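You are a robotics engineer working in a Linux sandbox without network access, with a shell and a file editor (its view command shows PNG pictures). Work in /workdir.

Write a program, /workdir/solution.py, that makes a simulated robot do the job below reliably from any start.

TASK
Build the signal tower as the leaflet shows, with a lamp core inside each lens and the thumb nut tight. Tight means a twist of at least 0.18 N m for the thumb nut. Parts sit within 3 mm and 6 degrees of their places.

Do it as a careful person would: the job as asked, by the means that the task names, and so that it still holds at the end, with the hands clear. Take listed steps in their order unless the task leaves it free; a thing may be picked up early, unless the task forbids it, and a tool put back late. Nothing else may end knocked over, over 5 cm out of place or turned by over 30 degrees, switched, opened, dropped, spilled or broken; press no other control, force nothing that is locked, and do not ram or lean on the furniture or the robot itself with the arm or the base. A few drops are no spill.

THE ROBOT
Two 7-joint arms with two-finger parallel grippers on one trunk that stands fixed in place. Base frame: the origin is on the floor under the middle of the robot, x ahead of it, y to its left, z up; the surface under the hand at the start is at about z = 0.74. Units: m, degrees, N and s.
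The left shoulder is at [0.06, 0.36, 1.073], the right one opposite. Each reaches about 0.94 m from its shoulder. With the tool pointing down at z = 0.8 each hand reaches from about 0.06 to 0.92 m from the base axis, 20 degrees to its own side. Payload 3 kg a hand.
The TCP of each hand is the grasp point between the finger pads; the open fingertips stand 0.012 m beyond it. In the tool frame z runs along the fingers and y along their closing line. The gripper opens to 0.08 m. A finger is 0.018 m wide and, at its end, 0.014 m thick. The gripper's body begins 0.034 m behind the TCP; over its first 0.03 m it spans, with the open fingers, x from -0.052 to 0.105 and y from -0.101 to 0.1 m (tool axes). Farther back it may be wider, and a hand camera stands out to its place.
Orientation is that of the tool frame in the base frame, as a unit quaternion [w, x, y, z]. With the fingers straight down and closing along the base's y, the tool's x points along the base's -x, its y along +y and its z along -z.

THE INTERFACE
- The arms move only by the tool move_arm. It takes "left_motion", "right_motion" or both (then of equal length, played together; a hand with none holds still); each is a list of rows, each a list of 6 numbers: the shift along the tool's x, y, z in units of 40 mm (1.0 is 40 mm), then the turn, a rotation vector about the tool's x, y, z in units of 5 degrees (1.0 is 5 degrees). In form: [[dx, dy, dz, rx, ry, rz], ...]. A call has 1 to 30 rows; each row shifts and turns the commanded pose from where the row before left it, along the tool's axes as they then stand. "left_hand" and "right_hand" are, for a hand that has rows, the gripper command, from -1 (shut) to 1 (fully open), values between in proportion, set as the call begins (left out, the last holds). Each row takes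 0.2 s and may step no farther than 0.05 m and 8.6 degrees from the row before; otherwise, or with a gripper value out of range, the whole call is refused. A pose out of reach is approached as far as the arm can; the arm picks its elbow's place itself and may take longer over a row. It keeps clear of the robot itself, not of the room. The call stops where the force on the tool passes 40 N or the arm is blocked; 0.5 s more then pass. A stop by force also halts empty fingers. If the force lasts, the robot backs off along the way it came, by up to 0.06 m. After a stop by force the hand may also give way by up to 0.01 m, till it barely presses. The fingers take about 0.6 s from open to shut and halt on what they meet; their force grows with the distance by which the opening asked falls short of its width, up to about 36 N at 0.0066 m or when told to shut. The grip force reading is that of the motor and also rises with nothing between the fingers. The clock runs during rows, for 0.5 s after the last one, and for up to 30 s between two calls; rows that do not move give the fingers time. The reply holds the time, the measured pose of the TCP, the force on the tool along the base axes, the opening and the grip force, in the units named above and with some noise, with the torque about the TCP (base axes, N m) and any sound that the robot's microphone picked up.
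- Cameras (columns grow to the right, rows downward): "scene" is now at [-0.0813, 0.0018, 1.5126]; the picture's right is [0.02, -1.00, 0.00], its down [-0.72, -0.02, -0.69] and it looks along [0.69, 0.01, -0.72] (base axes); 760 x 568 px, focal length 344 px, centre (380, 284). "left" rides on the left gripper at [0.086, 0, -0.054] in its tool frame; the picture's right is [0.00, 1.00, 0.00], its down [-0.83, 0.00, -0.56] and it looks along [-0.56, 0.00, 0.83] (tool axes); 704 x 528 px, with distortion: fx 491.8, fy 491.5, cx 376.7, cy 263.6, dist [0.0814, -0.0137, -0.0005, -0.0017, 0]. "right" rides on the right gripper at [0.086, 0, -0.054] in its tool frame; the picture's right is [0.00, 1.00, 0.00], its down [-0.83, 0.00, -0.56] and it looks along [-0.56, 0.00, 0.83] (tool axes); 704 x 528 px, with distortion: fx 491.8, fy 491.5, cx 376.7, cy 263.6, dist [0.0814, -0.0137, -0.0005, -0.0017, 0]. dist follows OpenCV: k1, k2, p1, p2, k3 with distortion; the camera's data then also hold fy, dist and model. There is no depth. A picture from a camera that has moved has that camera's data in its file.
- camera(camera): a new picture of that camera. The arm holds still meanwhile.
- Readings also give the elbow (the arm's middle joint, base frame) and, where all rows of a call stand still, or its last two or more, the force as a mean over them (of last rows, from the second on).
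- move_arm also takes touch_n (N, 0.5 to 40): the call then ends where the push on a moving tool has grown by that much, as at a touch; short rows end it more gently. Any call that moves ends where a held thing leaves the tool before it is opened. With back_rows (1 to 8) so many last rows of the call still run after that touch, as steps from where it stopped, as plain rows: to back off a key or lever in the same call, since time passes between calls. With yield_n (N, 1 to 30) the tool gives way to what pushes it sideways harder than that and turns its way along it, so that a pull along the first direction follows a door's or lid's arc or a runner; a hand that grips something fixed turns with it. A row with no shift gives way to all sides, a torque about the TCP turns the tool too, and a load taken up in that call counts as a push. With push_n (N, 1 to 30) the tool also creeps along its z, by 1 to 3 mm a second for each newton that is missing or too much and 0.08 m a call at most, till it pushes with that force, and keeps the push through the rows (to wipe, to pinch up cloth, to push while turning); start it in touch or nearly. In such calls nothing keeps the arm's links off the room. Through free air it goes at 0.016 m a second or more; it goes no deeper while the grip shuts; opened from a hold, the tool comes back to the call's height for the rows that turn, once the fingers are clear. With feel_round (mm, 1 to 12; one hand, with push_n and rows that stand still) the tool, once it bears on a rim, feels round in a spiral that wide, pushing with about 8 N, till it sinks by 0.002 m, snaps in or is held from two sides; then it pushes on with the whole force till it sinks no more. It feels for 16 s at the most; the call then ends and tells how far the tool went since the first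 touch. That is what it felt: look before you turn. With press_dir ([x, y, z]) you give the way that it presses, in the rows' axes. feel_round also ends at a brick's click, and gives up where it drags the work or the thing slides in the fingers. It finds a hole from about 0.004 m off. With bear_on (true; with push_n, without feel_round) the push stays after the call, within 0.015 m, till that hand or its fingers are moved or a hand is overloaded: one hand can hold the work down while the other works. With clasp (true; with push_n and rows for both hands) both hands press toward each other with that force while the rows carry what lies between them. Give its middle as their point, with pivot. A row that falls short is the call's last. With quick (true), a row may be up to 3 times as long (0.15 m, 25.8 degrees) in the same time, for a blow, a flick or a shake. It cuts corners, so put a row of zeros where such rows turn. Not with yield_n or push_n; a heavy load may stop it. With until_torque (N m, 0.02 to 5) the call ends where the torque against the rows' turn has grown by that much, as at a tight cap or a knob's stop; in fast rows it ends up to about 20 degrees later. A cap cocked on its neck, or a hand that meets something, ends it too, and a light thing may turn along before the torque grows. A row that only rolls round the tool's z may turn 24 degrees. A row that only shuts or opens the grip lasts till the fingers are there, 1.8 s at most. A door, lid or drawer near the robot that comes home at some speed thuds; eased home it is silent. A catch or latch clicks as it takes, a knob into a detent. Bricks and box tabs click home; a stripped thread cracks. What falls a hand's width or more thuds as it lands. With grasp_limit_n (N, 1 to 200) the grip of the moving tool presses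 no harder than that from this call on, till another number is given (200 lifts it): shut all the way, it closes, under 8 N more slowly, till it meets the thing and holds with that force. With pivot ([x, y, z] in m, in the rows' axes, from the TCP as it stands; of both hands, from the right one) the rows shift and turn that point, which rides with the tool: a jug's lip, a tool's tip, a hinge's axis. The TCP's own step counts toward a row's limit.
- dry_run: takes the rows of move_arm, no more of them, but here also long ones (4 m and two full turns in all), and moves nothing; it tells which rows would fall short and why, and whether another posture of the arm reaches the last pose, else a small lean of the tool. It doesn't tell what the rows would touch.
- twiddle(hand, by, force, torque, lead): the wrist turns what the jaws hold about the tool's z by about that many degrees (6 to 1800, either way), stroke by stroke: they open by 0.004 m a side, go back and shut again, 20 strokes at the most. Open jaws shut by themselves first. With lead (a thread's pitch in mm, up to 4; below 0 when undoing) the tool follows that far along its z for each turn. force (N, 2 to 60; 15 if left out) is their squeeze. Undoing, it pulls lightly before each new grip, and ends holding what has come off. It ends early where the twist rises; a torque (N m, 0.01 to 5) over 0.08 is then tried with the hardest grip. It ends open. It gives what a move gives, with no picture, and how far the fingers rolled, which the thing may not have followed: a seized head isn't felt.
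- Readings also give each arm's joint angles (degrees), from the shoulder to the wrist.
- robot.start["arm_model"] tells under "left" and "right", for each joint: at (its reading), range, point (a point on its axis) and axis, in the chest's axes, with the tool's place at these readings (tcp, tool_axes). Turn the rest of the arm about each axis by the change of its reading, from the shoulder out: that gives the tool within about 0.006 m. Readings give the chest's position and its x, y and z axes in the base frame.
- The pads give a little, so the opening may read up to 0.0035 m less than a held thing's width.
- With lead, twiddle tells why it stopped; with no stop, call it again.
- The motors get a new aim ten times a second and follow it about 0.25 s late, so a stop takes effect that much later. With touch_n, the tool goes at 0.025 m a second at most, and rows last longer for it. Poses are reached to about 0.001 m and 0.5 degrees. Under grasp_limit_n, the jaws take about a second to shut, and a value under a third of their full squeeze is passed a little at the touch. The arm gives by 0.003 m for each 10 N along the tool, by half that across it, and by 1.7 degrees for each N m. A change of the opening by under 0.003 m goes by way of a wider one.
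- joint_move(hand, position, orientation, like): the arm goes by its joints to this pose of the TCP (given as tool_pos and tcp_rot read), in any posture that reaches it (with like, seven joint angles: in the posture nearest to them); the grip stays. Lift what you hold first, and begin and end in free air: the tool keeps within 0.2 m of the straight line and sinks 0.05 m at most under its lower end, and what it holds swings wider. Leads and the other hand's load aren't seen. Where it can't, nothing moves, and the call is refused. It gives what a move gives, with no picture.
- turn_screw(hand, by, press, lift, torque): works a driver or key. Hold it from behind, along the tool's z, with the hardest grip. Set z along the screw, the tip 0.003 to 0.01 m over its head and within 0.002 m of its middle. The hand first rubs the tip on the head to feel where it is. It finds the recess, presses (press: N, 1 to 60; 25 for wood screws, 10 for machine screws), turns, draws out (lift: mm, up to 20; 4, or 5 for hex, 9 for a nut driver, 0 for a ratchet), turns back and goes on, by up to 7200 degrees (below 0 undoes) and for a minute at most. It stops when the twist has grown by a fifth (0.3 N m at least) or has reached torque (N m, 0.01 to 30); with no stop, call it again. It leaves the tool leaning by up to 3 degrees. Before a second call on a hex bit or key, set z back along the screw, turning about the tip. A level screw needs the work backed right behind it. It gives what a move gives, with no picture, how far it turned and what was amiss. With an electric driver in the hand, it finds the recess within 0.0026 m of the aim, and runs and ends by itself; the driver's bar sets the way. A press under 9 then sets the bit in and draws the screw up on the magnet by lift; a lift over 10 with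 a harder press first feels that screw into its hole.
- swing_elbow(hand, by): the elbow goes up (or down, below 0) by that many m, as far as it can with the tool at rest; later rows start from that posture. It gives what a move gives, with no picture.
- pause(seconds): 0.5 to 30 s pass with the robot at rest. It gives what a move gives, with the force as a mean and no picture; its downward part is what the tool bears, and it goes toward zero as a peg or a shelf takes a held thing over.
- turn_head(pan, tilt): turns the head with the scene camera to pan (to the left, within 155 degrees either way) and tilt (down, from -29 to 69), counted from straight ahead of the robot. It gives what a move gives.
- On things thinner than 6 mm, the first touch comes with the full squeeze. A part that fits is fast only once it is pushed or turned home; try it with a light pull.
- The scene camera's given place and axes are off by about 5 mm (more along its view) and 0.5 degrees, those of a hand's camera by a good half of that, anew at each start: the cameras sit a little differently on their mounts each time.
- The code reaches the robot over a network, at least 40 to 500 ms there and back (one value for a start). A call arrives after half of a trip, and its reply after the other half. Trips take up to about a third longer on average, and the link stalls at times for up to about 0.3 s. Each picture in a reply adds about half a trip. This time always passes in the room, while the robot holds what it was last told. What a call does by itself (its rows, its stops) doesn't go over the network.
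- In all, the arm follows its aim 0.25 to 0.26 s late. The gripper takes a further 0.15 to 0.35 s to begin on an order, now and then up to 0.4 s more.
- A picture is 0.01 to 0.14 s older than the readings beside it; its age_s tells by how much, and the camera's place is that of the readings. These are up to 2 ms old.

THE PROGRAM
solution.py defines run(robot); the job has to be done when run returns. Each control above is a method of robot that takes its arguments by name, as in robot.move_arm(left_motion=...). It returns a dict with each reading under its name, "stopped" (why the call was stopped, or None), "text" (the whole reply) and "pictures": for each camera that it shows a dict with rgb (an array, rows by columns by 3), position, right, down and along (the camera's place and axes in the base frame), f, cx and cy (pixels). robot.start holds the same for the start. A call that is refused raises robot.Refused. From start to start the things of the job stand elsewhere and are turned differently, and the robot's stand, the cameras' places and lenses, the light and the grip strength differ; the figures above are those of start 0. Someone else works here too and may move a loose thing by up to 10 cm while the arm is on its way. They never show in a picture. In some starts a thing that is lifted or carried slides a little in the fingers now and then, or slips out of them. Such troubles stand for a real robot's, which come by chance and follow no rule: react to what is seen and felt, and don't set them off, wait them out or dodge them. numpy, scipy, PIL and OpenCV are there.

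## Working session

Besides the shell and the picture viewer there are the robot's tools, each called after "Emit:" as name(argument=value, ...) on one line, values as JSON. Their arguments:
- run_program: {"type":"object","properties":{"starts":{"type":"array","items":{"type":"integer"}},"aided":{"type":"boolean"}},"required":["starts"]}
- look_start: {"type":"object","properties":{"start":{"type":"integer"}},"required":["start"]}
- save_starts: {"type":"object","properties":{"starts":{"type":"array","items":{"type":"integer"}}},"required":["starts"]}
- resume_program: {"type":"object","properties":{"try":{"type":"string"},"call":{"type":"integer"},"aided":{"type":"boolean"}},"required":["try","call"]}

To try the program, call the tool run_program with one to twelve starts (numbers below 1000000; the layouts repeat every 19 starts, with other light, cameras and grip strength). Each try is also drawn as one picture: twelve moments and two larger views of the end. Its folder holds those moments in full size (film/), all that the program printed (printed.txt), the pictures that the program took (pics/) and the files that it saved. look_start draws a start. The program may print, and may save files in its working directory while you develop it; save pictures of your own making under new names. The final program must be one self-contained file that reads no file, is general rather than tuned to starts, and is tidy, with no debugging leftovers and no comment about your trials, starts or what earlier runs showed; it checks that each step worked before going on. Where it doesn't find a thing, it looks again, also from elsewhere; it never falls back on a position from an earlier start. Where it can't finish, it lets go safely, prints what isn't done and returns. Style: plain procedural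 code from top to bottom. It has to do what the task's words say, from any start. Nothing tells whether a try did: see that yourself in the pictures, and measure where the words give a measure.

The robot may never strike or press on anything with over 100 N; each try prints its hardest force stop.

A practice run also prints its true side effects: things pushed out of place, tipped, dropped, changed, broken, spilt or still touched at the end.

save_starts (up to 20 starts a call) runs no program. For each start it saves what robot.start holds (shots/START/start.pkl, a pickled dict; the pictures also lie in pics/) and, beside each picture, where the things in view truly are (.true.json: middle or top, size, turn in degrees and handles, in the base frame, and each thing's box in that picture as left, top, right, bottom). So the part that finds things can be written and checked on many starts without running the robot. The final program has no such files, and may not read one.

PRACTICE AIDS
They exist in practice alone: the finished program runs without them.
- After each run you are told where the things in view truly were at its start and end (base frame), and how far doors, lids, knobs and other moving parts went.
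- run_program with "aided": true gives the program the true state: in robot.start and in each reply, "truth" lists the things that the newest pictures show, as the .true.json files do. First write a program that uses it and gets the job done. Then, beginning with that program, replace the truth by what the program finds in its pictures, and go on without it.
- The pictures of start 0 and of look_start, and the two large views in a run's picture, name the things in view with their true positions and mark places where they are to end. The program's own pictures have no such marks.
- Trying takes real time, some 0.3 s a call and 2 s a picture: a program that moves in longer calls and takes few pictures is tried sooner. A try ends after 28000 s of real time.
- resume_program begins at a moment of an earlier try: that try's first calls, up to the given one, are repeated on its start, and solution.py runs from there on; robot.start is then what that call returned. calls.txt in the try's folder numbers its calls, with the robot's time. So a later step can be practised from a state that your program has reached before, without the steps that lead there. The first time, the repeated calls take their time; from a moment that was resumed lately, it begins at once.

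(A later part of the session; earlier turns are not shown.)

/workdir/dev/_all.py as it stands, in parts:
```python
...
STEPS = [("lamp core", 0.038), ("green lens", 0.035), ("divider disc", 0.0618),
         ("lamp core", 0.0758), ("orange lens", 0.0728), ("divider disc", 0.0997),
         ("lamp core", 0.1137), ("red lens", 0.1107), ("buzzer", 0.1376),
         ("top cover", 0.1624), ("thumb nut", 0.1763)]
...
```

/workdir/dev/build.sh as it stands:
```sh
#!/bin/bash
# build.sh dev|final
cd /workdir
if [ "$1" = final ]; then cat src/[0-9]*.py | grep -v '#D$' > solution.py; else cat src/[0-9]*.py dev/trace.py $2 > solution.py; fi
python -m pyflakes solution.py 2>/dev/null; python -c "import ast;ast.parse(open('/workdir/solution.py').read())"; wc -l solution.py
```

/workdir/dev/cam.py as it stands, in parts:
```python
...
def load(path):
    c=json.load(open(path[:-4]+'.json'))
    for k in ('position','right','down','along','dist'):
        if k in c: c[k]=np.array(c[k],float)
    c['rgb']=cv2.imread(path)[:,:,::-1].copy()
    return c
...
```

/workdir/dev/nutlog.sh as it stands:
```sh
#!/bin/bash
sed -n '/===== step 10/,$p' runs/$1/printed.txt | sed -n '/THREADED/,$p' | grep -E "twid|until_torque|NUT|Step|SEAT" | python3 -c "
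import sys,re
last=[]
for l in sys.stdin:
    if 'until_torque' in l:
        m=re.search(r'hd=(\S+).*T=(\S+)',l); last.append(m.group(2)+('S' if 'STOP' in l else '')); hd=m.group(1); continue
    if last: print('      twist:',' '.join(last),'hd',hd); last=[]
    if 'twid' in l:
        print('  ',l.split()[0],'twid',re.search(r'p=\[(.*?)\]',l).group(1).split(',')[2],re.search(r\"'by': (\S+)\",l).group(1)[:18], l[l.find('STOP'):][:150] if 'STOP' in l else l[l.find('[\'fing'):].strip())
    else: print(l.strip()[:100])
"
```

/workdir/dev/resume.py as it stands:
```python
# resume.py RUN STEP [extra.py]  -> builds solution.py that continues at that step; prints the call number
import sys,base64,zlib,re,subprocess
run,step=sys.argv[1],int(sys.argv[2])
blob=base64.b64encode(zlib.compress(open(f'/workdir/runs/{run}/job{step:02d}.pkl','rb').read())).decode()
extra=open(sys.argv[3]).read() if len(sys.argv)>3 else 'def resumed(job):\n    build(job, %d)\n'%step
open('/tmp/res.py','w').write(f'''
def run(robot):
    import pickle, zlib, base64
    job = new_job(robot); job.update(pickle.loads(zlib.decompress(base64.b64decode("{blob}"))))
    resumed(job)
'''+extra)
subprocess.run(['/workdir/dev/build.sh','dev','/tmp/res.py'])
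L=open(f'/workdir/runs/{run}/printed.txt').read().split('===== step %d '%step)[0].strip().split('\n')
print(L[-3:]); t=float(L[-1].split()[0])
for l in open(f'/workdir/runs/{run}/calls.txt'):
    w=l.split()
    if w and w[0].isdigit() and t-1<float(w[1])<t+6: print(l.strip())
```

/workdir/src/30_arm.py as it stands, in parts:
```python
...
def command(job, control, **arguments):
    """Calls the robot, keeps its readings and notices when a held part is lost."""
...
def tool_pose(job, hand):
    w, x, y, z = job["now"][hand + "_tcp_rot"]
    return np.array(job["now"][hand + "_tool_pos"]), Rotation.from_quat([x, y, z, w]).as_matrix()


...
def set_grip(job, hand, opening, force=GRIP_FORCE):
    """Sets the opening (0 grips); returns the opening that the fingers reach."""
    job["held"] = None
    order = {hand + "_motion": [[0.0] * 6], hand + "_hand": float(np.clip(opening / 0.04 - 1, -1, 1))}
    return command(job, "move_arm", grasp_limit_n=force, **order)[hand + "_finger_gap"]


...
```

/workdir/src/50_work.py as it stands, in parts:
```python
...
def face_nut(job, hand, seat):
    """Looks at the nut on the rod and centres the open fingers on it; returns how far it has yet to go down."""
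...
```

```bash
cd /workdir; ls runs/011_start14 runs/011_start14/film; sed -n '/===== step 10/,$p' runs/011_start14/printed.txt | sed -n '71,112p' | cut -c1-330
```

```text
runs/011_start14:
calls.txt
film
film.png
job00.pkl
job01.pkl
job02.pkl
job03.pkl
job04.pkl
job05.pkl
job06.pkl
job07.pkl
job08.pkl
job09.pkl
job10.pkl
pics
printed.txt
solution.py

runs/011_start14/film:
00_0s.png
01_28s.png
02_76s.png
03_99s.png
04_138s.png
05_175s.png
06_232s.png
07_289s.png
08_362s.png
09_609s.png
10_782s.png
11_935s.png
 728.0 SETTLED tries=0 left=[-0.037, 0.125, 0.068]
   740.0 twid l n=0 p=[697.8, 125.6, 930.9] hd=94 ln=0.2 gap=39.9 F=[-0.8, -0.7, -0.1] T=0.02 q=[6, 32, 17, 95, -11, 54, -59] {'hand': 'left', 'by': 228.0, 'force': 25, 'torque': 0.07, 'lead': 1} STOP the twist at the wrist rose to the torque asked for ['fingers rolled: 1.0', 'strokes: 2']
 740.0 NUT score=0.716 off=[-0.241, -0.415, 0.166]
   741.5 move l n=3 p=[698.4, 125.6, 931.4] hd=103 ln=0.2 gap=39.9 F=[0.0, -0.5, -1.5] T=0.0 q=[7, 32, 15, 95, -10, 54, -51]   
 741.5 SETTLED tries=0 left=[-0.323, -0.141, -0.189]
   742.7 move l n=1 p=[697.9, 125.5, 931.3] hd=103 ln=0.2 gap=25.3 F=[-2.3, -0.2, 0.5] T=-0.04 q=[7, 32, 15, 95, -10, 54, -51] {'grasp_limit_n': 200, 'left_hand': -1.0}  
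   743.7 paus l n=0 p=[697.9, 125.5, 931.3] hd=103 ln=0.2 gap=25.3 F=[-4.3, -0.3, 0.7] T=-0.05 q=[7, 32, 15, 95, -10, 54, -51] {'seconds': 0.5}  
   744.8 paus l n=0 p=[697.9, 125.5, 931.3] hd=103 ln=0.2 gap=25.3 F=[-3.4, -1.2, 0.1] T=-0.01 q=[7, 32, 15, 95, -10, 54, -51] {'seconds': 0.5}  
   746.8 move l n=7 p=[697.9, 125.8, 931.3] hd=98 ln=0.1 gap=25.0 F=[2.2, -0.2, 0.4] T=-0.01 q=[6, 32, 16, 95, -11, 54, -55] {'until_torque': 0.26}  
   749.2 move l n=7 p=[697.9, 124.8, 931.3] hd=93 ln=0.2 gap=24.9 F=[-1.5, 3.6, 1.4] T=0.04 q=[6, 32, 17, 95, -11, 54, -60] {'until_torque': 0.26}  
   752.0 move l n=7 p=[697.8, 124.3, 931.3] hd=88 ln=-0.2 gap=25.0 F=[-0.2, -0.2, 0.7] T=0.07 q=[5, 32, 18, 95, -12, 54, -65] {'until_torque': 0.26}  
   754.3 move l n=7 p=[697.8, 124.5, 931.3] hd=83 ln=-0.0 gap=25.4 F=[-0.6, -3.4, -0.3] T=0.12 q=[4, 33, 19, 95, -12, 54, -69] {'until_torque': 0.26}  
   756.3 move l n=7 p=[697.8, 125.1, 931.2] hd=78 ln=0.2 gap=25.5 F=[0.0, -2.0, 0.7] T=0.08 q=[4, 33, 20, 95, -13, 54, -74] {'until_torque': 0.26}  
   758.3 move l n=7 p=[698.1, 125.6, 931.2] hd=73 ln=0.0 gap=25.8 F=[-0.3, 1.2, 0.1] T=0.06 q=[3, 33, 20, 95, -14, 54, -79] {'until_torque': 0.26}  
   760.3 move l n=7 p=[697.9, 124.7, 931.3] hd=68 ln=0.1 gap=25.6 F=[-0.7, -0.6, 0.9] T=0.04 q=[2, 33, 21, 95, -14, 54, -83] {'until_torque': 0.26}  
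   762.3 move l n=7 p=[698.1, 125.5, 931.2] hd=63 ln=0.2 gap=25.1 F=[-1.2, 1.1, 1.9] T=-0.06 q=[1, 33, 22, 95, -15, 55, -88] {'until_torque': 0.26}  
   764.6 move l n=7 p=[698.1, 125.5, 931.2] hd=58 ln=0.2 gap=25.0 F=[1.9, -1.5, -0.4] T=0.06 q=[1, 33, 23, 95, -15, 55, -93] {'until_torque': 0.26}  
   767.8 move l n=7 p=[698.1, 125.4, 931.2] hd=53 ln=0.1 gap=25.0 F=[-1.2, 0.8, 1.8] T=0.11 q=[0, 34, 24, 95, -16, 55, -97] {'until_torque': 0.26}  
   770.6 move l n=7 p=[698.1, 125.4, 931.2] hd=48 ln=-0.1 gap=25.0 F=[-3.3, 0.7, -0.1] T=0.07 q=[-1, 34, 25, 95, -16, 55, -102] {'until_torque': 0.26}  
   773.4 move l n=7 p=[698.1, 125.4, 931.2] hd=43 ln=-0.1 gap=25.3 F=[2.1, -1.0, -0.3] T=-0.01 q=[-1, 34, 26, 95, -17, 55, -107] {'until_torque': 0.26}  
   775.8 move l n=7 p=[698.4, 125.6, 931.2] hd=38 ln=0.0 gap=25.4 F=[1.6, -0.4, 1.0] T=0.07 q=[-2, 34, 26, 95, -18, 55, -111] {'until_torque': 0.26}  
   778.1 move l n=7 p=[698.2, 125.5, 931.2] hd=33 ln=0.0 gap=25.7 F=[-1.8, 1.4, 0.9] T=0.1 q=[-3, 34, 27, 95, -18, 55, -116] {'until_torque': 0.26}  
   780.1 move l n=7 p=[698.6, 125.7, 931.2] hd=28 ln=0.0 gap=25.6 F=[-0.7, 2.1, -1.4] T=0.03 q=[-4, 35, 28, 95, -19, 56, -121] {'until_torque': 0.26}  
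   782.1 move l n=7 p=[698.6, 125.5, 931.4] hd=23 ln=0.0 gap=25.5 F=[1.0, -0.7, 0.2] T=-0.07 q=[-4, 35, 29, 95, -20, 56, -125] {'until_torque': 0.26}  
   784.1 move l n=7 p=[698.2, 125.4, 931.5] hd=18 ln=0.0 gap=24.7 F=[3.3, 0.0, 0.4] T=-0.04 q=[-5, 35, 30, 95, -20, 56, -130] {'until_torque': 0.26}  
   785.4 move l n=7 p=[697.9, 125.5, 931.4] hd=16 ln=-0.1 gap=24.7 F=[1.1, -0.3, -0.1] T=-0.07 q=[-5, 35, 30, 95, -20, 56, -132] {'until_torque': 0.26} STOP stopped in row 3 (left hand): the torque grew by the amount asked; the commanded pose is now the measured one 
   786.4 move l n=7 p=[698.0, 125.5, 931.4] hd=15 ln=-0.1 gap=24.7 F=[-0.8, 2.2, 0.9] T=-0.01 q=[-5, 35, 30, 95, -20, 56, -132] {'until_torque': 0.26} STOP stopped in row 3 (left hand): the torque grew by the amount asked; the commanded pose is now the measured one 
   787.5 move l n=7 p=[698.0, 125.5, 931.4] hd=15 ln=-0.1 gap=24.7 F=[-1.2, 0.3, 1.6] T=0.08 q=[-5, 35, 30, 95, -21, 56, -133] {'until_torque': 0.26} STOP stopped in row 3 (left hand): the torque grew by the amount asked; the commanded pose is now the measured one 
   788.7 move l n=1 p=[698.0, 125.5, 931.4] hd=15 ln=-0.1 gap=42.8 F=[-0.5, 0.5, 0.3] T=0.01 q=[-5, 35, 30, 95, -21, 56, -133] {'grasp_limit_n': 20.0, 'left_hand': 0.08}  
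 788.7 NUT score=0.748 off=[-0.311, 0.103, 0.227]
   792.2 move l n=13 p=[697.7, 125.6, 931.8] hd=98 ln=0.0 gap=42.8 F=[0.2, -0.2, -0.5] T=0.0 q=[6, 32, 16, 95, -11, 54, -56]   
 792.2 SETTLED tries=0 left=[0.485, -0.142, -0.302]
   803.8 twid l n=0 p=[697.9, 125.6, 931.6] hd=99 ln=0.0 gap=40.6 F=[-0.2, 0.2, -0.7] T=-0.02 q=[6, 32, 16, 95, -11, 54, -55] {'hand': 'left', 'by': 228.0, 'force': 25, 'torque': 0.07, 'lead': 1} STOP the twist at the wrist rose to the torque asked for ['fingers rolled: 0.0', 'strokes: 2']
 803.8 NUT score=0.638 off=[-0.131, -0.437, 0.001]
   805.4 move l n=3 p=[697.5, 124.9, 930.7] hd=103 ln=-0.1 gap=40.6 F=[0.1, -0.3, 0.1] T=0.01 q=[7, 32, 16, 95, -10, 54, -51]   
 805.4 SETTLED tries=0 left=[0.679, 0.486, 0.533]
   806.6 move l n=1 p=[698.0, 125.0, 930.8] hd=103 ln=-0.1 gap=25.1 F=[3.3, -0.3, 0.9] T=0.09 q=[7, 32, 16, 95, -10, 54, -51] {'grasp_limit_n': 200, 'left_hand': -1.0}  
   807.7 paus l n=0 p=[698.0, 125.0, 930.8] hd=103 ln=-0.1 gap=25.1 F=[2.7, 0.0, -0.6] T=0.08 q=[7, 32, 15, 95, -10, 54, -50] {'seconds': 0.5}  
   808.7 paus l n=0 p=[698.0, 125.0, 930.8] hd=103 ln=-0.1 gap=25.1 F=[3.1, 0.3, 0.2] T=0.07 q=[7, 32, 15, 95, -10, 54, -50] {'seconds': 0.5}  
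   811.5 move l n=7 p=[698.0, 125.1, 930.8] hd=98 ln=-0.2 gap=24.9 F=[-1.1, 1.3, 0.8] T=0.08 q=[6, 32, 16, 95, -11, 54, -55] {'until_torque': 0.26}  
   813.9 move l n=7 p=[697.9, 125.4, 930.8] hd=93 ln=-0.2 gap=25.5 F=[1.0, -2.0, -0.1] T=0.07 q=[6, 32, 17, 95, -11, 54, -60] {'until_torque': 0.26}  
   816.3 move l n=7 p=[698.0, 125.6, 930.8] hd=89 ln=0.0 gap=25.5 F=[-1.6, 2.6, 0.1] T=0.01 q=[5, 32, 18, 95, -12, 54, -64] {'until_torque': 0.26}  
```

```bash
cd /workdir; for s in 10 12 13 18; do echo "### $s"; dev/nutlog.sh 011_start$s | grep -v '^$' | cut -c1-150 | head -24; done
```

```text
### 10
474.0 NUT score=0.788 off=[0.034, -0.076, 6.224]
   542.2 twid  938.1 1800, ['fingers rolled: 400.0', 'strokes: 10']
542.2 NUT score=0.758 off=[-0.121, -0.191, 5.338]
   611.9 twid  936.5 1800, ['fingers rolled: 389.0', 'strokes: 11']
611.9 NUT score=0.713 off=[-0.2, -0.22, 4.35]
   684.4 twid  935.7 np.float64(1685.91 ['fingers rolled: 510.0', 'strokes: 11']
684.4 NUT score=0.738 off=[-0.277, -0.412, 2.882]
   752.9 twid  933.9 np.float64(1157.37 ['fingers rolled: 450.0', 'strokes: 10']
752.9 NUT score=0.754 off=[-0.533, 0.028, 1.559]
   795.2 twid  931.3 np.float64(681.363 STOP the twist at the wrist rose to the torque asked for ['fingers rolled: 385.0', 'strokes: 5']
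795.2 NUT score=0.701 off=[-0.049, -0.145, 0.389]
      twist: 0.08 0.02 0.05 0.07 0.05 0.03 0.05 0.09 0.05 0.06 0.02 0.03 0.08 0.06 0.08 0.19 0.08 0.14 0.14 0.1 hd 2
861.4 NUT score=0.751 off=[-0.439, 0.094, 0.2]
   878.2 twid  931.8 228.0, STOP the twist at the wrist rose to the torque asked for ['fingers rolled: 0.0', 'strokes: 2']
878.2 NUT score=0.744 off=[-0.222, -0.419, 0.147]
      twist: 0.07S 0.05S 0.0S 0.05S -0.05S -0.06S -0.07S -0.07S -0.06S 0.01S -0.06S -0.06S -0.01S -0.07S 0.01S 0.0S 0.01S -0.12S 0.02S 0.09S hd 80
911.0 NUT score=0.702 off=[-0.193, -0.367, 0.145]
   926.4 twid  931.9 228.0, STOP the twist at the wrist rose to the torque asked for ['fingers rolled: 2.0', 'strokes: 2']
926.4 NUT score=0.767 off=[-0.119, -0.489, -0.044]
      twist: -0.01 0.02S -0.11S -0.05S 0.0S 0.01S 0.01S -0.07S -0.02S 0.0S -0.08S -0.06S -0.01S 0.07S 0.0S 0.02S 0.02S -0.03S -0.01S -0.06S hd 77
960.5 NUT score=0.724 off=[-0.193, -0.477, -0.135]
Step 11, thumb nut: the thumb nut did not get tight
984.3 SEAT score=0.786 off=[0.001, 0.027, 0.403] tilt=0.563
### 12
509.6 NUT score=0.819 off=[0.206, -0.312, 6.701]
   580.7 twid  936.9 1800, ['fingers rolled: 570.0', 'strokes: 10']
580.7 NUT score=0.81 off=[0.118, -0.427, 5.233]
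   661.2 twid  935.6 1800, ['fingers rolled: 600.0', 'strokes: 10']
661.2 NUT score=0.828 off=[0.149, -0.387, 3.755]
   737.6 twid  933.1 np.float64(1471.80 STOP the twist at the wrist rose to the torque asked for ['fingers rolled: 957.0', 'strokes: 9']
737.6 NUT score=0.709 off=[0.155, -0.027, 0.85]
      twist: 0.07 0.06 0.1 0.03 0.0 0.05 0.04 0.07 0.1 0.05 0.08 0.06 0.06 0.06 0.06 0.07 0.09 0.08 0.07 0.1 hd 122
801.8 NUT score=0.711 off=[0.153, -0.275, 0.355]
   816.1 twid  931.8 np.float64(247.67) STOP the twist at the wrist rose to the torque asked for ['fingers rolled: 0.0', 'strokes: 2']
816.1 NUT score=0.727 off=[0.118, 0.028, 0.645]
      twist: -0.14S -0.1S -0.12S -0.06S -0.05S -0.03S -0.12S -0.12S -0.09S -0.18S -0.1S -0.16S -0.06S -0.08S -0.04S -0.1S -0.09S -0.07S -0.09S -0.09S 
847.7 NUT score=0.738 off=[0.161, -0.005, 0.483]
   870.8 twid  931.1 np.float64(293.803 STOP the twist at the wrist rose to the torque asked for ['fingers rolled: 0.0', 'strokes: 2']
870.8 NUT score=0.705 off=[0.116, 0.065, 0.414]
      twist: 0.11 -0.03S -0.1S -0.08S -0.05S -0.05S -0.05S -0.16S -0.13S -0.03S -0.05S -0.11S -0.08S 0.09S 0.04S -0.01S -0.09S -0.05S -0.07S -0.03S hd
906.1 NUT score=0.668 off=[-0.122, 0.005, 0.276]
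   922.7 twid  932.1 228.0, STOP the twist at the wrist rose to the torque asked for ['fingers rolled: 0.0', 'strokes: 2']
922.7 NUT score=0.796 off=[-0.193, -0.179, 0.651]
      twist: -0.03S -0.13S -0.06S -0.02S 0.01S -0.02S -0.09S -0.05S -0.06S -0.1S -0.04S -0.03S -0.05S 0.0S -0.07S 0.04S -0.04S -0.04S -0.03S 0.0S hd 5
955.8 NUT score=0.628 off=[0.109, -0.332, 0.398]
   974.3 twid  932.7 np.float64(263.158 STOP the twist at the wrist rose to the torque asked for ['fingers rolled: 1.0', 'strokes: 2']
974.3 NUT score=0.641 off=[0.029, -0.377, 0.187]
      twist: -0.09S 0.02S 0.0S -0.03S 0.07S 0.12S 0.04S 0.04S 0.02S 0.02S 0.05S -0.06S -0.04S -0.03S 0.02S 0.05S 0.04S 0.02S 0.05S 0.02S hd 83
### 13
384.4 NUT score=0.836 off=[-0.04, -0.403, 6.783]
   448.1 twid  936.0 1800, ['fingers rolled: 690.0', 'strokes: 9']
448.1 NUT score=0.814 off=[0.087, -0.175, 4.705]
   515.2 twid  932.2 1800, ['fingers rolled: 900.0', 'strokes: 6']
515.2 NUT score=0.706 off=[0.243, -0.33, 2.223]
   575.8 twid  932.9 np.float64(920.154 STOP the twist at the wrist rose to the torque asked for ['fingers rolled: 559.0', 'strokes: 6']
575.8 NUT score=0.708 off=[-0.412, -0.246, 0.679]
      twist: 0.04 0.06 0.04 0.04 0.1 0.06 0.06 0.06 0.04 0.09 0.1 0.09 0.05 0.04 0.08 0.1 0.04 -0.07 -0.05 -0.02 hd -81
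630.2 NUT score=0.774 off=[-0.204, 0.113, 0.329]
   645.7 twid  931.2 np.float64(238.398 STOP the twist at the wrist rose to the torque asked for ['fingers rolled: 0.0', 'strokes: 2']
645.7 NUT score=0.798 off=[-0.283, 0.04, 0.579]
      twist: 0.0 0.05 0.12 0.07 0.09 0.1 -0.06S -0.1S -0.01S -0.11S -0.04S -0.05S -0.07S 0.0S -0.08S -0.08S -0.08S -0.06S -0.09S -0.07S hd -114
684.4 NUT score=0.763 off=[0.059, 0.149, 0.207]
   698.3 twid  931.3 228.0, STOP the twist at the wrist rose to the torque asked for ['fingers rolled: 0.0', 'strokes: 2']
698.3 NUT score=0.669 off=[0.052, 0.075, 0.362]
      twist: -0.06S -0.06S -0.03S -0.01S -0.03S -0.05S -0.03S 0.01S -0.03S -0.05S -0.01S -0.06S -0.01S 0.04S -0.04S -0.08S 0.01S 0.0S -0.07S 0.01S hd 
723.8 NUT score=0.734 off=[0.391, 0.162, 0.34]
   738.6 twid  931.4 np.float64(242.541 STOP the twist at the wrist rose to the torque asked for ['fingers rolled: 0.0', 'strokes: 2']
738.6 NUT score=0.743 off=[0.102, 0.221, 0.254]
      twist: -0.05S -0.06S -0.04S -0.04S -0.06S -0.02S -0.01S -0.01S 0.0S 0.05S -0.05S -0.04S -0.05S 0.0S 0.0S 0.03S -0.06S 0.04S -0.05S 0.03S hd -125
763.4 NUT score=0.741 off=[0.13, 0.352, 0.199]
   777.4 twid  932.2 228.0, STOP the twist at the wrist rose to the torque asked for ['fingers rolled: 0.0', 'strokes: 2']
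777.4 NUT score=0.735 off=[0.149, 0.273, 0.292]
      twist: -0.05S 0.01S -0.03S -0.07S 0.0S 0.01S -0.01S 0.11S -0.05S -0.02S 0.06S 0.05S -0.09S -0.04S -0.05S -0.09S -0.03S -0.04S 0.02S 0.0S hd -129
### 18
436.4 NUT score=0.751 off=[-0.017, 0.2, 6.474]
   504.4 twid  936.1 1800, ['fingers rolled: 1050.0', 'strokes: 7']
504.4 NUT score=0.798 off=[0.228, -0.115, 3.405]
   573.5 twid  934.6 np.float64(1345.87 ['fingers rolled: 416.0', 'strokes: 9']
573.5 NUT score=0.71 off=[0.152, 0.334, 2.241]
   635.6 twid  932.9 np.float64(926.673 ['fingers rolled: 599.0', 'strokes: 8']
635.6 NUT score=0.682 off=[0.309, -0.177, 0.4]
   661.2 twid  931.6 np.float64(264.019 STOP the twist at the wrist rose to the torque asked for ['fingers rolled: 64.0', 'strokes: 3']
661.2 NUT score=0.638 off=[-0.04, 0.188, 0.69]
      twist: 0.03 0.05 0.06 0.03 0.08 0.03 0.05 0.02 0.02 0.04 0.09 0.06 0.06 0.03 0.07 0.05 0.08 0.06 0.06 0.08 hd -154
719.6 NUT score=0.633 off=[0.317, 0.095, 0.108]
   734.4 twid  932.5 228.0, STOP the twist at the wrist rose to the torque asked for ['fingers rolled: 0.0', 'strokes: 2']
734.4 NUT score=0.769 off=[0.257, 0.098, 0.165]
      twist: 0.06 0.07 0.09 0.04 0.05 0.08 0.07 0.1 0.09 0.07 0.15 0.14 0.0S -0.03S -0.08S -0.08S -0.04S -0.01S -0.02S -0.03S hd 140
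788.3 NUT score=0.679 off=[0.03, -0.373, 0.255]
   802.8 twid  932.1 228.0, STOP the twist at the wrist rose to the torque asked for ['fingers rolled: 0.0', 'strokes: 2']
802.8 NUT score=0.69 off=[0.247, 0.125, 0.419]
      twist: -0.06S -0.05S -0.1S -0.13S -0.03S -0.09S -0.05S -0.01S -0.07S -0.03S -0.06S -0.11S -0.01S -0.07S -0.03S -0.13S -0.04S -0.04S -0.01S -0.04
834.1 NUT score=0.659 off=[0.225, -0.144, 0.228]
   857.6 twid  932.1 228.0, STOP the twist at the wrist rose to the torque asked for ['fingers rolled: 0.0', 'strokes: 2']
857.6 NUT score=0.657 off=[-0.2, 0.305, 0.359]
      twist: 0.04 -0.16S -0.13S -0.06S -0.06S -0.05S -0.12S -0.03S -0.04S -0.06S -0.03S -0.06S -0.05S -0.04S -0.07S -0.05S -0.08S -0.05S -0.06S -0.05S
891.3 NUT score=0.692 off=[-0.307, 0.033, 0.534]
Step 11, thumb nut: the thumb nut did not get tight
```

```bash
cd /workdir; ls shots | head -30; ls shots/0 shots/0/pics; python3 -c "
import json,glob
f=sorted(glob.glob('shots/0/pics/*left*.true.json'))[0]
d=json.load(open(f))
print(type(d))
for t in (d if isinstance(d,list) else d.get('things',d)):
    print(t)
" | cut -c1-330 | head -24; grep -n "twid" runs/009_start1/printed.txt runs/009_start2/printed.txt runs/008_start0/printed.txt | cut -c1-420; grep -n twiddle runs/011_start14/calls.txt
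```

```text
0
1
10
11
12
13
14
15
16
17
18
19
2
20
21
22
23
24
25
26
27
28
29
3
30
31
32
33
34
35
shots/0:
pics
start.pkl

shots/0/pics:
000_left.json
000_left.png
000_left.true.json
000_right.json
000_right.png
000_right.true.json
000_scene.json
000_scene.png
000_scene.true.json
<class 'dict'>
{'name': 'lamp core', 'centre': [0.744, -0.081, 0.752], 'size': [0.022, 0.022, 0.023], 'yaw': -97.0, 'tilt': 0, 'foot_top_z': [0.74, 0.763]}
{'name': 'green lens', 'centre': [0.742, -0.179, 0.755], 'size': [0.05, 0.05, 0.03], 'yaw': -166.0, 'tilt': 0, 'foot_top_z': [0.74, 0.77]}
{'name': 'divider disc', 'centre': [0.516, -0.022, 0.747], 'size': [0.051, 0.051, 0.014], 'yaw': 69.0, 'tilt': 0, 'foot_top_z': [0.74, 0.754]}
{'name': 'lamp core', 'centre': [0.683, 0.151, 0.752], 'size': [0.022, 0.022, 0.023], 'yaw': -84.0, 'tilt': 0, 'foot_top_z': [0.74, 0.763], 'box': [188, 140, 223, 174]}
{'name': 'orange lens', 'centre': [0.6, 0.247, 0.755], 'size': [0.05, 0.05, 0.03], 'yaw': 71.0, 'tilt': 0, 'foot_top_z': [0.74, 0.77], 'box': [273, 16, 344, 96]}
{'name': 'divider disc', 'centre': [0.608, 0.356, 0.747], 'size': [0.051, 0.051, 0.014], 'yaw': 28.0, 'tilt': 0, 'foot_top_z': [0.74, 0.754], 'box': [417, 27, 484, 100]}
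{'name': 'lamp core', 'centre': [0.7, -0.115, 0.752], 'size': [0.022, 0.022, 0.023], 'yaw': 169.0, 'tilt': 0, 'foot_top_z': [0.74, 0.763]}
{'name': 'red lens', 'centre': [0.563, 0.131, 0.755], 'size': [0.05, 0.05, 0.03], 'yaw': -158.0, 'tilt': 0, 'foot_top_z': [0.74, 0.77], 'box': [90, -20, 184, 40]}
{'name': 'buzzer', 'centre': [0.567, -0.239, 0.752], 'size': [0.05, 0.05, 0.025], 'yaw': -88.0, 'tilt': 0, 'foot_top_z': [0.74, 0.765]}
{'name': 'top cover', 'centre': [0.742, 0.351, 0.747], 'size': [0.05, 0.05, 0.014], 'yaw': -153.0, 'tilt': 0, 'foot_top_z': [0.74, 0.754], 'box': [406, 188, 460, 240]}
{'name': 'thumb nut', 'centre': [0.749, 0.004, 0.748], 'size': [0.026, 0.026, 0.016], 'yaw': 0.0, 'tilt': 0, 'foot_top_z': [0.74, 0.756], 'box': [39, 207, 76, 237]}
{'name': 'black plug', 'centre': [0.683, 0.467, 0.747], 'size': [0.015, 0.015, 0.05], 'yaw': -90.0, 'tilt': 90, 'foot_top_z': [0.74, 0.755], 'box': [558, 126, 584, 182]}
{'name': 'black lead', 'centre': [0.571, 0.494, 0.743], 'corners': [[0.506, 0.519, 0.742], [0.502, 0.473, 0.742], [0.66, 0.467, 0.747], [0.66, 0.521, 0.747]], 'top_z': 0.747, 'box': [576, -20, 693, 128]}
{'name': 'black plug', 'centre': [0.683, 0.521, 0.747], 'size': [0.015, 0.015, 0.05], 'yaw': -90.0, 'tilt': 90, 'foot_top_z': [0.74, 0.755], 'box': [620, 125, 651, 181]}
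{'name': 'leaflet', 'centre': [0.869, 0.075, 0.883], 'size': [0.42, 0.145, 0.287], 'yaw': -90.0, 'tilt': 0, 'foot_top_z': [0.74, 1.027], 'box': [-9, 261, 366, 551]}
runs/009_start1/printed.txt:341:   533.0 twid l n=0 p=[747.4, 126.1, 937.4] hd=-51 ln=-0.1 gap=38.9 F=[-0.3, -0.8, 0.9] T=0.04 q=[-11, 48, 43, 80, -34, 65, -194] {'hand': 'left', 'by': 1800, 'force': 12, 'torque': 0.26, 'lead': 1}  ['fingers rolled: 1070.0', 'strokes: 7']
runs/009_start1/printed.txt:345:   597.4 twid l n=0 p=[747.8, 125.2, 934.0] hd=-51 ln=-0.3 gap=38.9 F=[1.1, -0.3, 0.3] T=-0.03 q=[-9, 47, 39, 79, -31, 65, -196] {'hand': 'left', 'by': 1800, 'force': 12, 'torque': 0.26, 'lead': 1}  ['fingers rolled: 900.0', 'strokes: 6']
runs/009_start1/printed.txt:348:   635.1 twid l n=0 p=[747.4, 125.1, 933.5] hd=12 ln=-0.2 gap=38.7 F=[0.1, -0.2, 0.0] T=0.01 q=[-2, 44, 29, 80, -22, 63, -138] {'hand': 'left', 'by': 1800, 'force': 12, 'torque': 0.26, 'lead': 1} STOP it turns too hard, or the strokes slip, at about 0.19 N m ['fingers rolled: 271.0', 'strokes: 4']
runs/009_start1/printed.txt:351:   705.1 twid l n=0 p=[746.2, 126.0, 935.1] hd=-47 ln=0.1 gap=39.4 F=[0.6, 0.6, 0.2] T=0.02 q=[-9, 46, 38, 80, -30, 64, -194] {'hand': 'left', 'by': 1800, 'force': 12, 'torque': 0.26, 'lead': 1}  ['fingers rolled: 960.0', 'strokes: 6']
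runs/009_start1/printed.txt:355:   774.0 twid l n=0 p=[747.7, 125.5, 936.6] hd=-48 ln=0.9 gap=40.3 F=[1.0, 1.0, 0.0] T=0.01 q=[-9, 46, 38, 80, -29, 63, -194] {'hand': 'left', 'by': 1800, 'force': 12, 'torque': 0.26, 'lead': 1}  ['fingers rolled: 900.0', 'strokes: 6']
runs/009_start1/printed.txt:359:   844.4 twid l n=0 p=[746.8, 125.7, 933.6] hd=-48 ln=0.3 gap=39.4 F=[-0.1, -0.1, -1.2] T=-0.01 q=[-9, 46, 38, 80, -30, 64, -194] {'hand': 'left', 'by': 1800, 'force': 12, 'torque': 0.26, 'lead': 1}  ['fingers rolled: 900.0', 'strokes: 6']
runs/009_start1/printed.txt:363:   870.5 twid l n=0 p=[747.7, 124.9, 933.5] hd=60 ln=0.1 gap=39.8 F=[-0.2, -0.2, -0.5] T=0.0 q=[4, 42, 20, 80, -15, 61, -94] {'hand': 'left', 'by': 1800, 'force': 12, 'torque': 0.26, 'lead': 1} STOP the twist at the wrist rose to the torque asked for ['fingers rolled: 78.0', 'strokes: 3']
runs/009_start2/printed.txt:342:   522.5 twid r n=0 p=[648.1, -24.6, 937.9] hd=79 ln=-0.2 gap=39.7 F=[0.0, 0.4, 0.8] T=-0.03 q=[57, 35, -32, 95, 21, 56, 118] {'hand': 'right', 'by': 1800, 'force': 12, 'torque': 0.26, 'lead': 1}  ['fingers rolled: 1070.0', 'strokes: 7']
runs/009_start2/printed.txt:346:   589.0 twid r n=0 p=[647.9, -25.0, 934.7] hd=87 ln=0.2 gap=39.0 F=[0.9, -0.2, 0.0] T=-0.04 q=[42, 31, -14, 96, 9, 54, 117] {'hand': 'right', 'by': 1800, 'force': 12, 'torque': 0.26, 'lead': 1}  ['fingers rolled: 890.0', 'strokes: 6']
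runs/009_start2/printed.txt:349:   641.3 twid r n=0 p=[647.5, -25.1, 933.1] hd=-165 ln=-0.3 gap=39.7 F=[-0.6, -0.3, -0.9] T=0.0 q=[25, 30, 6, 97, -4, 53, 17] {'hand': 'right', 'by': 1800, 'force': 12, 'torque': 0.26, 'lead': 1} STOP the twist at the wrist rose to the torque asked for ['fingers rolled: 249.0', 'strokes: 5']
runs/008_start0/printed.txt:35:   575.8 twid r n=0 p=[648.9, 74.8, 941.7] hd=129 ln=0.3 gap=40.7 F=[-0.2, -0.7, 0.3] T=0.04 q=[35, 40, 1, 78, -1, 61, 88] {'hand': 'right', 'by': 1800, 'force': 12, 'torque': 0.26, 'lead': 1}  ['fingers rolled: 1030.0', 'strokes: 7']
runs/008_start0/printed.txt:36:   643.4 twid r n=0 p=[647.9, 75.1, 939.5] hd=107 ln=0.8 gap=39.9 F=[-0.2, -0.4, 1.0] T=0.01 q=[41, 40, -6, 79, 6, 61, 106] {'hand': 'right', 'by': 1800, 'force': 12, 'torque': 0.26, 'lead': 1}  ['fingers rolled: 920.0', 'strokes: 6']
runs/008_start0/printed.txt:37:   704.2 twid r n=0 p=[647.8, 75.0, 939.1] hd=-104 ln=-0.4 gap=39.4 F=[0.2, 0.0, -0.3] T=0.0 q=[23, 42, 18, 79, -13, 61, -33] {'hand': 'right', 'by': 1800, 'force': 12, 'torque': 0.26, 'lead': 1} STOP the twist at the wrist rose to the torque asked for ['fingers rolled: 389.0', 'strokes: 6']
227:227 461.6 s twiddle
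230:230 538.3 s twiddle
234:234 608.6 s twiddle
237:237 667.1 s twiddle
266:266 740.0 s twiddle
295:295 803.8 s twiddle
324:324 870.9 s twiddle
```

```bash
cd /workdir; cat > /tmp/x_nut.py <<'E'
def yaw(job, hand="left"):
    r = job["robot"].camera(camera=hand)
    t = [t for t in r["truth"] if t["name"] == "thumb nut"] if isinstance(r["truth"], list) else r["truth"]
    return (t[0]["yaw"], t[0]["centre"][2]) if t else None

def say(job, tag, hand="left"):
    n = job["now"]; R = tool_pose(job, hand)[1]
    live = [t["yaw"] for t in n.get("truth", []) if t["name"] == "thumb nut"]
    print("@@ %s hd=%.1f gap=%.1f grip=%.1f T=%.2f live=%s yaw=%s %s" % (tag, np.degrees(np.arctan2(R[1,0],R[0,0])), n[hand+"_finger_gap"]*1000, n[hand+"_grasp_force"], n[hand+"_torque"][2], live, yaw(job), (n["stopped"] or "")[:90]))

def resumed(job):
    hand, seat = "left", STEPS[10][1]
    job["out"] = {hand}
    face_nut(job, hand, seat); say(job, "start")
    for k in range(3):
        r = command(job, "twiddle", hand=hand, by=900, force=12, torque=0.26, lead=1); say(job, "tw")
        print(r["text"])
        face_nut(job, hand, seat)
        if r["stopped"]: break
    for k in range(2):
        r = command(job, "twiddle", hand=hand, by=60, force=12, torque=0.26, lead=1); say(job, "tw again")
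    face_nut(job, hand, seat)
    set_grip(job, hand, 0, 200); say(job, "gripped")
    for t in 0.1, 0.14, 0.18, 0.22, 0.26, 0.3:
        command(job, "move_arm", left_motion=[[0,0,0,0,0,-0.3]]*8+[[0]*6], until_torque=t); say(job, "undo %.2f" % t)
        set_grip(job, hand, 0.04); set_grip(job, hand, 0, 200)
    for t in 0.1, 0.14, 0.18, 0.22, 0.26, 0.3:
        command(job, "move_arm", left_motion=[[0,0,0,0,0,0.4]]*20+[[0]*6], until_torque=t); say(job, "do %.2f" % t)
        set_grip(job, hand, 0.04); set_grip(job, hand, 0, 200)
    set_grip(job, hand, 0.04)
    print("\n"*3)
E
python3 dev/resume.py 011_start14 10 /tmp/x_nut.py
```

```text
1277 solution.py
['   370.5 move l n=2 p=[699.2, 124.7, 944.8] hd=110 ln=15.1 gap=68.2 F=[-0.4, -0.1, 0.4] T=0.0 q=[6, 39, 22, 82, -26, 75, -35]   ', ' 370.5 ROD shift=[-0.282, -0.248, 0.004] points=[65, 0, 0] agree=[0.68, 0.0, 0.0]', ' 370.5 SEAT score=0.846 off=[0.022, 0.395, -0.098] tilt=0.179']
206 370.5 s move_arm
207 370.6 s camera
208 373.3 s move_arm
209 375.0 s joint_move
```

Emit:
resume_program(try="011_start14", call=234, aided=true)

```text
start 14: the program ran to its end; ended at 717 s after 64 calls; force stops 0; side effects: none; picture: runs/012_start14/film.png
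truly, at the start (base frame, m): lamp core middle [0.782, 0.43, 0.752], turned -12.0 degrees; green lens middle [0.691, 0.035, 0.755], turned 11.0 degrees; divider disc middle [0.641, 0.317, 0.747], turned -109.0 degrees; lamp core middle [0.76, 0.214, 0.752], turned -14.0 degrees; orange lens middle [0.562, 0.182, 0.755], turned -81.0 degrees; divider disc middle [0.75, 0.298, 0.747], turned 14.0 degrees; lamp core middle [0.605, 0.395, 0.752], turned 0.0 degrees; red lens middle [0.687, -0.191, 0.755], turned 79.0 degrees; buzzer middle [0.605, -0.114, 0.752], turned -159.0 degrees; top cover middle [0.615, 0.458, 0.747], turned -33.0 degrees; thumb nut middle [0.678, 0.206, 0.748], turned -174.0 degrees
truly, at the end (base frame, m): green lens middle [0.698, 0.125, 0.79], turned 21.0 degrees; divider disc middle [0.699, 0.125, 0.847], turned -142.0 degrees; orange lens middle [0.698, 0.125, 0.828], turned 115.0 degrees; divider disc middle [0.698, 0.125, 0.809], turned -3.0 degrees; red lens middle [0.698, 0.126, 0.865], turned 125.0 degrees; buzzer middle [0.698, 0.126, 0.89], turned -145.0 degrees; top cover middle [0.698, 0.126, 0.909], turned -61.0 degrees; thumb nut middle [0.698, 0.125, 0.924], turned 97.0 degrees; leaflet middle [0.919, 0.125, 0.883], turned -90.0 degrees; grey t-shirt middle [0.565, -0.492, 0.75]; black plug middle [0.733, 0.517, 0.747], turned -90.0 degrees
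{'grasp_limit_n': 20.0, 'left_hand': 0.0}  
   692.1 move l n=1 p=[698.2, 124.4, 932.2] hd=130 ln=0.2 gap=24.7 F=[0.3, -0.2, 1.0] T=-0.02 q=[11, 32, 11, 95, -7, 54, -25] {'grasp_limit_n': 200, 'left_hand': -1.0}  
   697.0 move l n=21 p=[697.8, 124.4, 932.2] hd=106 ln=0.0 gap=24.7 F=[-0.1, 0.1, 0.4] T=-0.12 q=[8, 32, 15, 95, -10, 54, -48] {'until_torque': 0.22} STOP stopped in row 14 (left hand): the torque grew by the amount asked; the commanded pose is now the measured one 
@@ do 0.22 hd=106.4 gap=24.7 grip=20.5 T=-0.12 live=[122.0] yaw=(122.0, 0.924) stopped in row 14 (left hand): the torque grew by the amount asked; the commanded pose is 
   698.3 move l n=1 p=[697.8, 124.4, 932.1] hd=106 ln=0.0 gap=39.7 F=[-0.8, 0.8, -0.1] T=-0.01 q=[8, 32, 15, 95, -10, 54, -48] {'grasp_limit_n': 20.0, 'left_hand': 0.0}  
   699.5 move l n=1 p=[697.8, 124.4, 932.2] hd=107 ln=0.0 gap=24.5 F=[0.4, 0.3, 0.2] T=0.03 q=[8, 32, 15, 95, -10, 54, -48] {'grasp_limit_n': 200, 'left_hand': -1.0}  
   702.9 move l n=21 p=[697.5, 124.3, 932.1] hd=89 ln=0.0 gap=24.6 F=[0.9, 0.2, 0.3] T=-0.09 q=[5, 32, 18, 95, -12, 54, -63] {'until_torque': 0.26} STOP stopped in row 11 (left hand): the torque grew by the amount asked; the commanded pose is now the measured one 
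@@ do 0.26 hd=89.4 gap=24.6 grip=20.3 T=-0.09 live=[105.0] yaw=(105.0, 0.924) stopped in row 11 (left hand): the torque grew by the amount asked; the commanded pose is 
   704.2 move l n=1 p=[697.5, 124.4, 932.1] hd=90 ln=0.0 gap=39.7 F=[0.3, -0.1, -0.1] T=0.01 q=[5, 32, 18, 95, -12, 54, -63] {'grasp_limit_n': 20.0, 'left_hand': 0.0}  
   705.4 move l n=1 p=[697.5, 124.4, 932.1] hd=90 ln=0.0 gap=24.9 F=[0.3, -0.4, 0.0] T=0.02 q=[5, 32, 18, 95, -12, 54, -63] {'grasp_limit_n': 200, 'left_hand': -1.0}  
   712.6 move l n=21 p=[698.0, 125.3, 932.3] hd=50 ln=0.0 gap=24.9 F=[-2.6, 4.2, 1.4] T=0.11 q=[0, 34, 25, 95, -16, 55, -100] {'until_torque': 0.3}  
@@ do 0.30 hd=49.8 gap=24.9 grip=20.0 T=0.11 live=[97.0] yaw=(97.0, 0.924) 
   713.9 move l n=1 p=[698.1, 124.2, 932.1] hd=50 ln=0.0 gap=39.5 F=[0.1, -0.4, -0.3] T=-0.02 q=[0, 34, 25, 95, -16, 55, -100] {'grasp_limit_n': 20.0, 'left_hand': 0.0}  
   715.1 move l n=1 p=[697.6, 124.7, 932.2] hd=50 ln=0.1 gap=24.9 F=[-4.5, 2.7, 2.4] T=0.02 q=[0, 34, 25, 95, -16, 55, -100] {'grasp_limit_n': 200, 'left_hand': -1.0}  
   716.7 move l n=1 p=[697.4, 124.8, 932.1] hd=50 ln=0.1 gap=40.0 F=[0.1, 0.1, -0.4] T=0.03 q=[0, 34, 25, 95, -16, 55, -100] {'grasp_limit_n': 20.0, 'left_hand': 0.0}
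```

```bash
cd /workdir; grep -E "^@@|twid" runs/012_start14/printed.txt | cut -c1-260; grep -B0 -A22 "^@@ tw " runs/012_start14/printed.txt | grep -v "^  " | head -30 | cut -c1-250
```

```text
@@ start hd=-167.7 gap=38.9 grip=0.1 T=0.01 live=[-123.0] yaw=(-123.0, 0.925) 
   626.8 twid l n=0 p=[697.7, 125.1, 932.7] hd=29 ln=-0.2 gap=39.4 F=[0.9, -0.2, 0.1] T=-0.01 q=[-3, 34, 28, 95, -19, 56, -120] {'hand': 'left', 'by': 900, 'force': 12, 'torque': 0.26, 'lead': 1} STOP it turns too hard, or the strokes slip, at about 0.22 N m [
@@ tw hd=29.2 gap=39.4 grip=0.0 T=-0.01 live=[115.0] yaw=(115.0, 0.924) it turns too hard, or the strokes slip, at about 0.22 N m
   638.0 twid l n=0 p=[698.4, 125.2, 931.5] hd=39 ln=0.2 gap=39.2 F=[0.0, -0.4, 0.0] T=0.03 q=[-2, 34, 26, 95, -18, 55, -110] {'hand': 'left', 'by': 60, 'force': 12, 'torque': 0.26, 'lead': 1}  ['fingers rolled: 60.0', 'strokes: 1']
@@ tw again hd=38.8 gap=39.2 grip=0.1 T=0.03 live=[114.0] yaw=(114.0, 0.924) 
   646.1 twid l n=0 p=[698.6, 125.4, 931.8] hd=-21 ln=0.1 gap=39.2 F=[-0.6, 0.4, -0.1] T=0.03 q=[-10, 37, 37, 94, -25, 57, -166] {'hand': 'left', 'by': 60, 'force': 12, 'torque': 0.26, 'lead': 1}  ['fingers rolled: 60.0', 'strokes: 1']
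@@ tw again hd=-21.2 gap=39.2 grip=0.1 T=0.03 live=[113.0] yaw=(113.0, 0.924) 
@@ gripped hd=95.1 gap=24.9 grip=19.8 T=0.02 live=[113.0] yaw=(113.0, 0.924) 
@@ undo 0.10 hd=98.1 gap=25.1 grip=20.3 T=0.14 live=[113.0] yaw=(113.0, 0.924) stopped in row 4 (left hand): the torque grew by the amount asked; the commanded pose is n
@@ undo 0.14 hd=98.3 gap=25.1 grip=20.3 T=0.17 live=[114.0] yaw=(114.0, 0.924) stopped in row 2 (left hand): the torque grew by the amount asked; the commanded pose is n
@@ undo 0.18 hd=99.0 gap=25.0 grip=20.3 T=0.12 live=[114.0] yaw=(114.0, 0.924) stopped in row 2 (left hand): the torque grew by the amount asked; the commanded pose is n
@@ undo 0.22 hd=110.8 gap=24.8 grip=19.7 T=-0.06 live=[125.0] yaw=(125.0, 0.924) 
@@ undo 0.26 hd=122.6 gap=24.8 grip=20.2 T=-0.06 live=[137.0] yaw=(137.0, 0.924) 
@@ undo 0.30 hd=134.7 gap=24.5 grip=19.7 T=0.00 live=[149.0] yaw=(149.0, 0.924) 
@@ do 0.10 hd=134.0 gap=24.7 grip=20.3 T=-0.06 live=[149.0] yaw=(149.0, 0.924) stopped in row 2 (left hand): the torque grew by the amount asked; the commanded pose is n
@@ do 0.14 hd=132.9 gap=24.8 grip=20.4 T=-0.08 live=[148.0] yaw=(148.0, 0.924) stopped in row 2 (left hand): the torque grew by the amount asked; the commanded pose is n
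@@ do 0.18 hd=130.3 gap=24.6 grip=20.7 T=-0.05 live=[145.0] yaw=(145.0, 0.924) stopped in row 3 (left hand): the torque grew by the amount asked; the commanded pose is n
@@ do 0.22 hd=106.4 gap=24.7 grip=20.5 T=-0.12 live=[122.0] yaw=(122.0, 0.924) stopped in row 14 (left hand): the torque grew by the amount asked; the commanded pose is 
@@ do 0.26 hd=89.4 gap=24.6 grip=20.3 T=-0.09 live=[105.0] yaw=(105.0, 0.924) stopped in row 11 (left hand): the torque grew by the amount asked; the commanded pose is 
@@ do 0.30 hd=49.8 gap=24.9 grip=20.0 T=0.11 live=[97.0] yaw=(97.0, 0.924) 
@@ tw hd=29.2 gap=39.4 grip=0.0 T=-0.01 live=[115.0] yaw=(115.0, 0.924) it turns too hard, or the strokes slip, at about 0.22 N m
time: 626.8
left_tool_pos: [0.6977, 0.1251, 0.9327]
left_tcp_rot: [0.0, 0.968, 0.252, -0.002]
left_contact_force: [0.9, -0.2, 0.1]
left_mean force: [-0.05, 0.13, 0.09]
left_torque: [0.04, 0.01, -0.01]
left_finger_gap: 0.0394
left_grasp_force: 0.0
left_joint angles: [-3.4, 34.5, 28.1, 94.7, -18.7, 55.8, -119.6]
left_elbow: [0.2997, 0.3363, 1.2939]
right_tool_pos: [0.46, -0.3626, 1.0781]
right_tcp_rot: [-0.001, 0.002, 1.0, -0.001]
right_contact_force: [-0.2, 0.2, 0.4]
right_mean force: [0.09, -0.18, -0.19]
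right_torque: [0.0, -0.02, -0.02]
right_finger_gap: 0.0674
right_grasp_force: 0.1
right_joint angles: [10.3, -26.6, -9.9, 144.2, -5.0, 62.2, 4.0]
right_elbow: [-0.0064, -0.3866, 1.3931]
chest position: [0.0, -0.0, 1.0731]
chest axes: [[1.0, 0.0, 0.0], [0.0, 1.0, 0.0], [0.0, 0.0, 1.0]]
head pan, tilt: [7.7, 43.7]
--
@@ tw again hd=38.8 gap=39.2 grip=0.1 T=0.03 live=[114.0] yaw=(114.0, 0.924) 
@@ tw again hd=-21.2 gap=39.2 grip=0.1 T=0.03 live=[113.0] yaw=(113.0, 0.924) 
 646.1 NUT score=0.727 off=[-0.33, 0.318, 0.162]
 650.6 SETTLED tries=0 left=[-0.004, 0.495, -0.235]
@@ gripped hd=95.1 gap=24.9 grip=19.8 T=0.02 live=[113.0] yaw=(113.0, 0.924) 
@@ undo 0.10 hd=98.1 gap=25.1 grip=20.3 T=0.14 live=[113.0] yaw=(113.0, 0.924) stopped in row 4 (left hand): the torque grew by the amount asked; the commanded pose is n
```

```bash
cd /workdir; cat > /tmp/x_nut.py <<'E'
def say(job, tag, hand="left"):
    n = job["now"]; R = tool_pose(job, hand)[1]
    live = [t["yaw"] for t in n.get("truth", []) if t["name"] == "thumb nut"]
    print("@@ %s hd=%.1f gap=%.1f grip=%.1f T=%.2f yaw=%s %s" % (tag, np.degrees(np.arctan2(R[1,0],R[0,0])), n[hand+"_finger_gap"]*1000, n[hand+"_grasp_force"], n[hand+"_torque"][2], live, (n["stopped"] or "")[:60]))

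def resumed(job):
    hand, seat = "left", STEPS[10][1]
    job["out"] = {hand}
    face_nut(job, hand, seat); say(job, "start")
    for f in 10, 16, 30, 60, 200:
        set_grip(job, hand, 0, f); say(job, "grip %d" % f)
        command(job, "pause", seconds=1); say(job, "   later")
        set_grip(job, hand, 0.04, f)
    r = command(job, "twiddle", hand=hand, by=100, force=12, torque=0.26, lead=1); say(job, "tw")
    face_nut(job, hand, seat)
    set_grip(job, hand, 0, 200); say(job, "gripped")
    for k in range(22):
        command(job, "move_arm", left_motion=[[0,0,0,0,0,0.6]]); say(job, "on")
    set_grip(job, hand, 0.04, 200); set_grip(job, hand, 0, 200)
    for k in range(16):
        command(job, "move_arm", left_motion=[[0,0,0,0,0,-0.6]]); say(job, "back")
    set_grip(job, hand, 0.04)
    print("\n"*2100)
E
python3 dev/resume.py 011_start14 10 /tmp/x_nut.py >/dev/null
```

```text
(no output)
```

Emit:
resume_program(try="011_start14", call=234, aided=true)

```text
start 14: the program ran to its end; ended at 666 s after 63 calls; force stops 0; side effects: none; picture: runs/013_start14/film.png
truly, at the start (base frame, m): lamp core middle [0.782, 0.43, 0.752], turned -12.0 degrees; green lens middle [0.691, 0.035, 0.755], turned 11.0 degrees; divider disc middle [0.641, 0.317, 0.747], turned -109.0 degrees; lamp core middle [0.76, 0.214, 0.752], turned -14.0 degrees; orange lens middle [0.562, 0.182, 0.755], turned -81.0 degrees; divider disc middle [0.75, 0.298, 0.747], turned 14.0 degrees; lamp core middle [0.605, 0.395, 0.752], turned 0.0 degrees; red lens middle [0.687, -0.191, 0.755], turned 79.0 degrees; buzzer middle [0.605, -0.114, 0.752], turned -159.0 degrees; top cover middle [0.615, 0.458, 0.747], turned -33.0 degrees; thumb nut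 middle [0.678, 0.206, 0.748], turned -174.0 degrees
truly, at the end (base frame, m): green lens middle [0.698, 0.125, 0.79], turned 21.0 degrees; divider disc middle [0.699, 0.125, 0.847], turned -141.0 degrees; orange lens middle [0.698, 0.125, 0.828], turned 116.0 degrees; divider disc middle [0.698, 0.125, 0.809], turned -3.0 degrees; red lens middle [0.698, 0.126, 0.865], turned 127.0 degrees; buzzer middle [0.698, 0.126, 0.89], turned -143.0 degrees; top cover middle [0.698, 0.126, 0.909], turned -59.0 degrees; thumb nut middle [0.698, 0.125, 0.924], turned 129.0 degrees; leaflet middle [0.919, 0.125, 0.883], turned -90.0 degrees; grey t-shirt middle [0.565, -0.492, 0.75]; black plug middle [0.733, 0.517, 0.747], turned -90.0 degrees
=82.0 gap=24.7 grip=20.3 T=-0.10 yaw=[126.0] 
   664.0 move l n=1 p=[698.1, 126.0, 931.2] hd=85 ln=-0.0 gap=24.7 F=[-4.4, 3.6, 0.7] T=-0.08 q=[4, 33, 19, 95, -12, 54, -68]   
@@ back hd=85.1 gap=24.7 grip=19.8 T=-0.08 yaw=[129.0] 
   665.6 move l n=1 p=[698.1, 125.9, 931.2] hd=85 ln=-0.0 gap=40.2 F=[0.6, 0.1, -0.1] T=0.0 q=[4, 33, 19, 95, -12, 54, -68] {'grasp_limit_n': 20.0, 'left_hand': 0.0}
```

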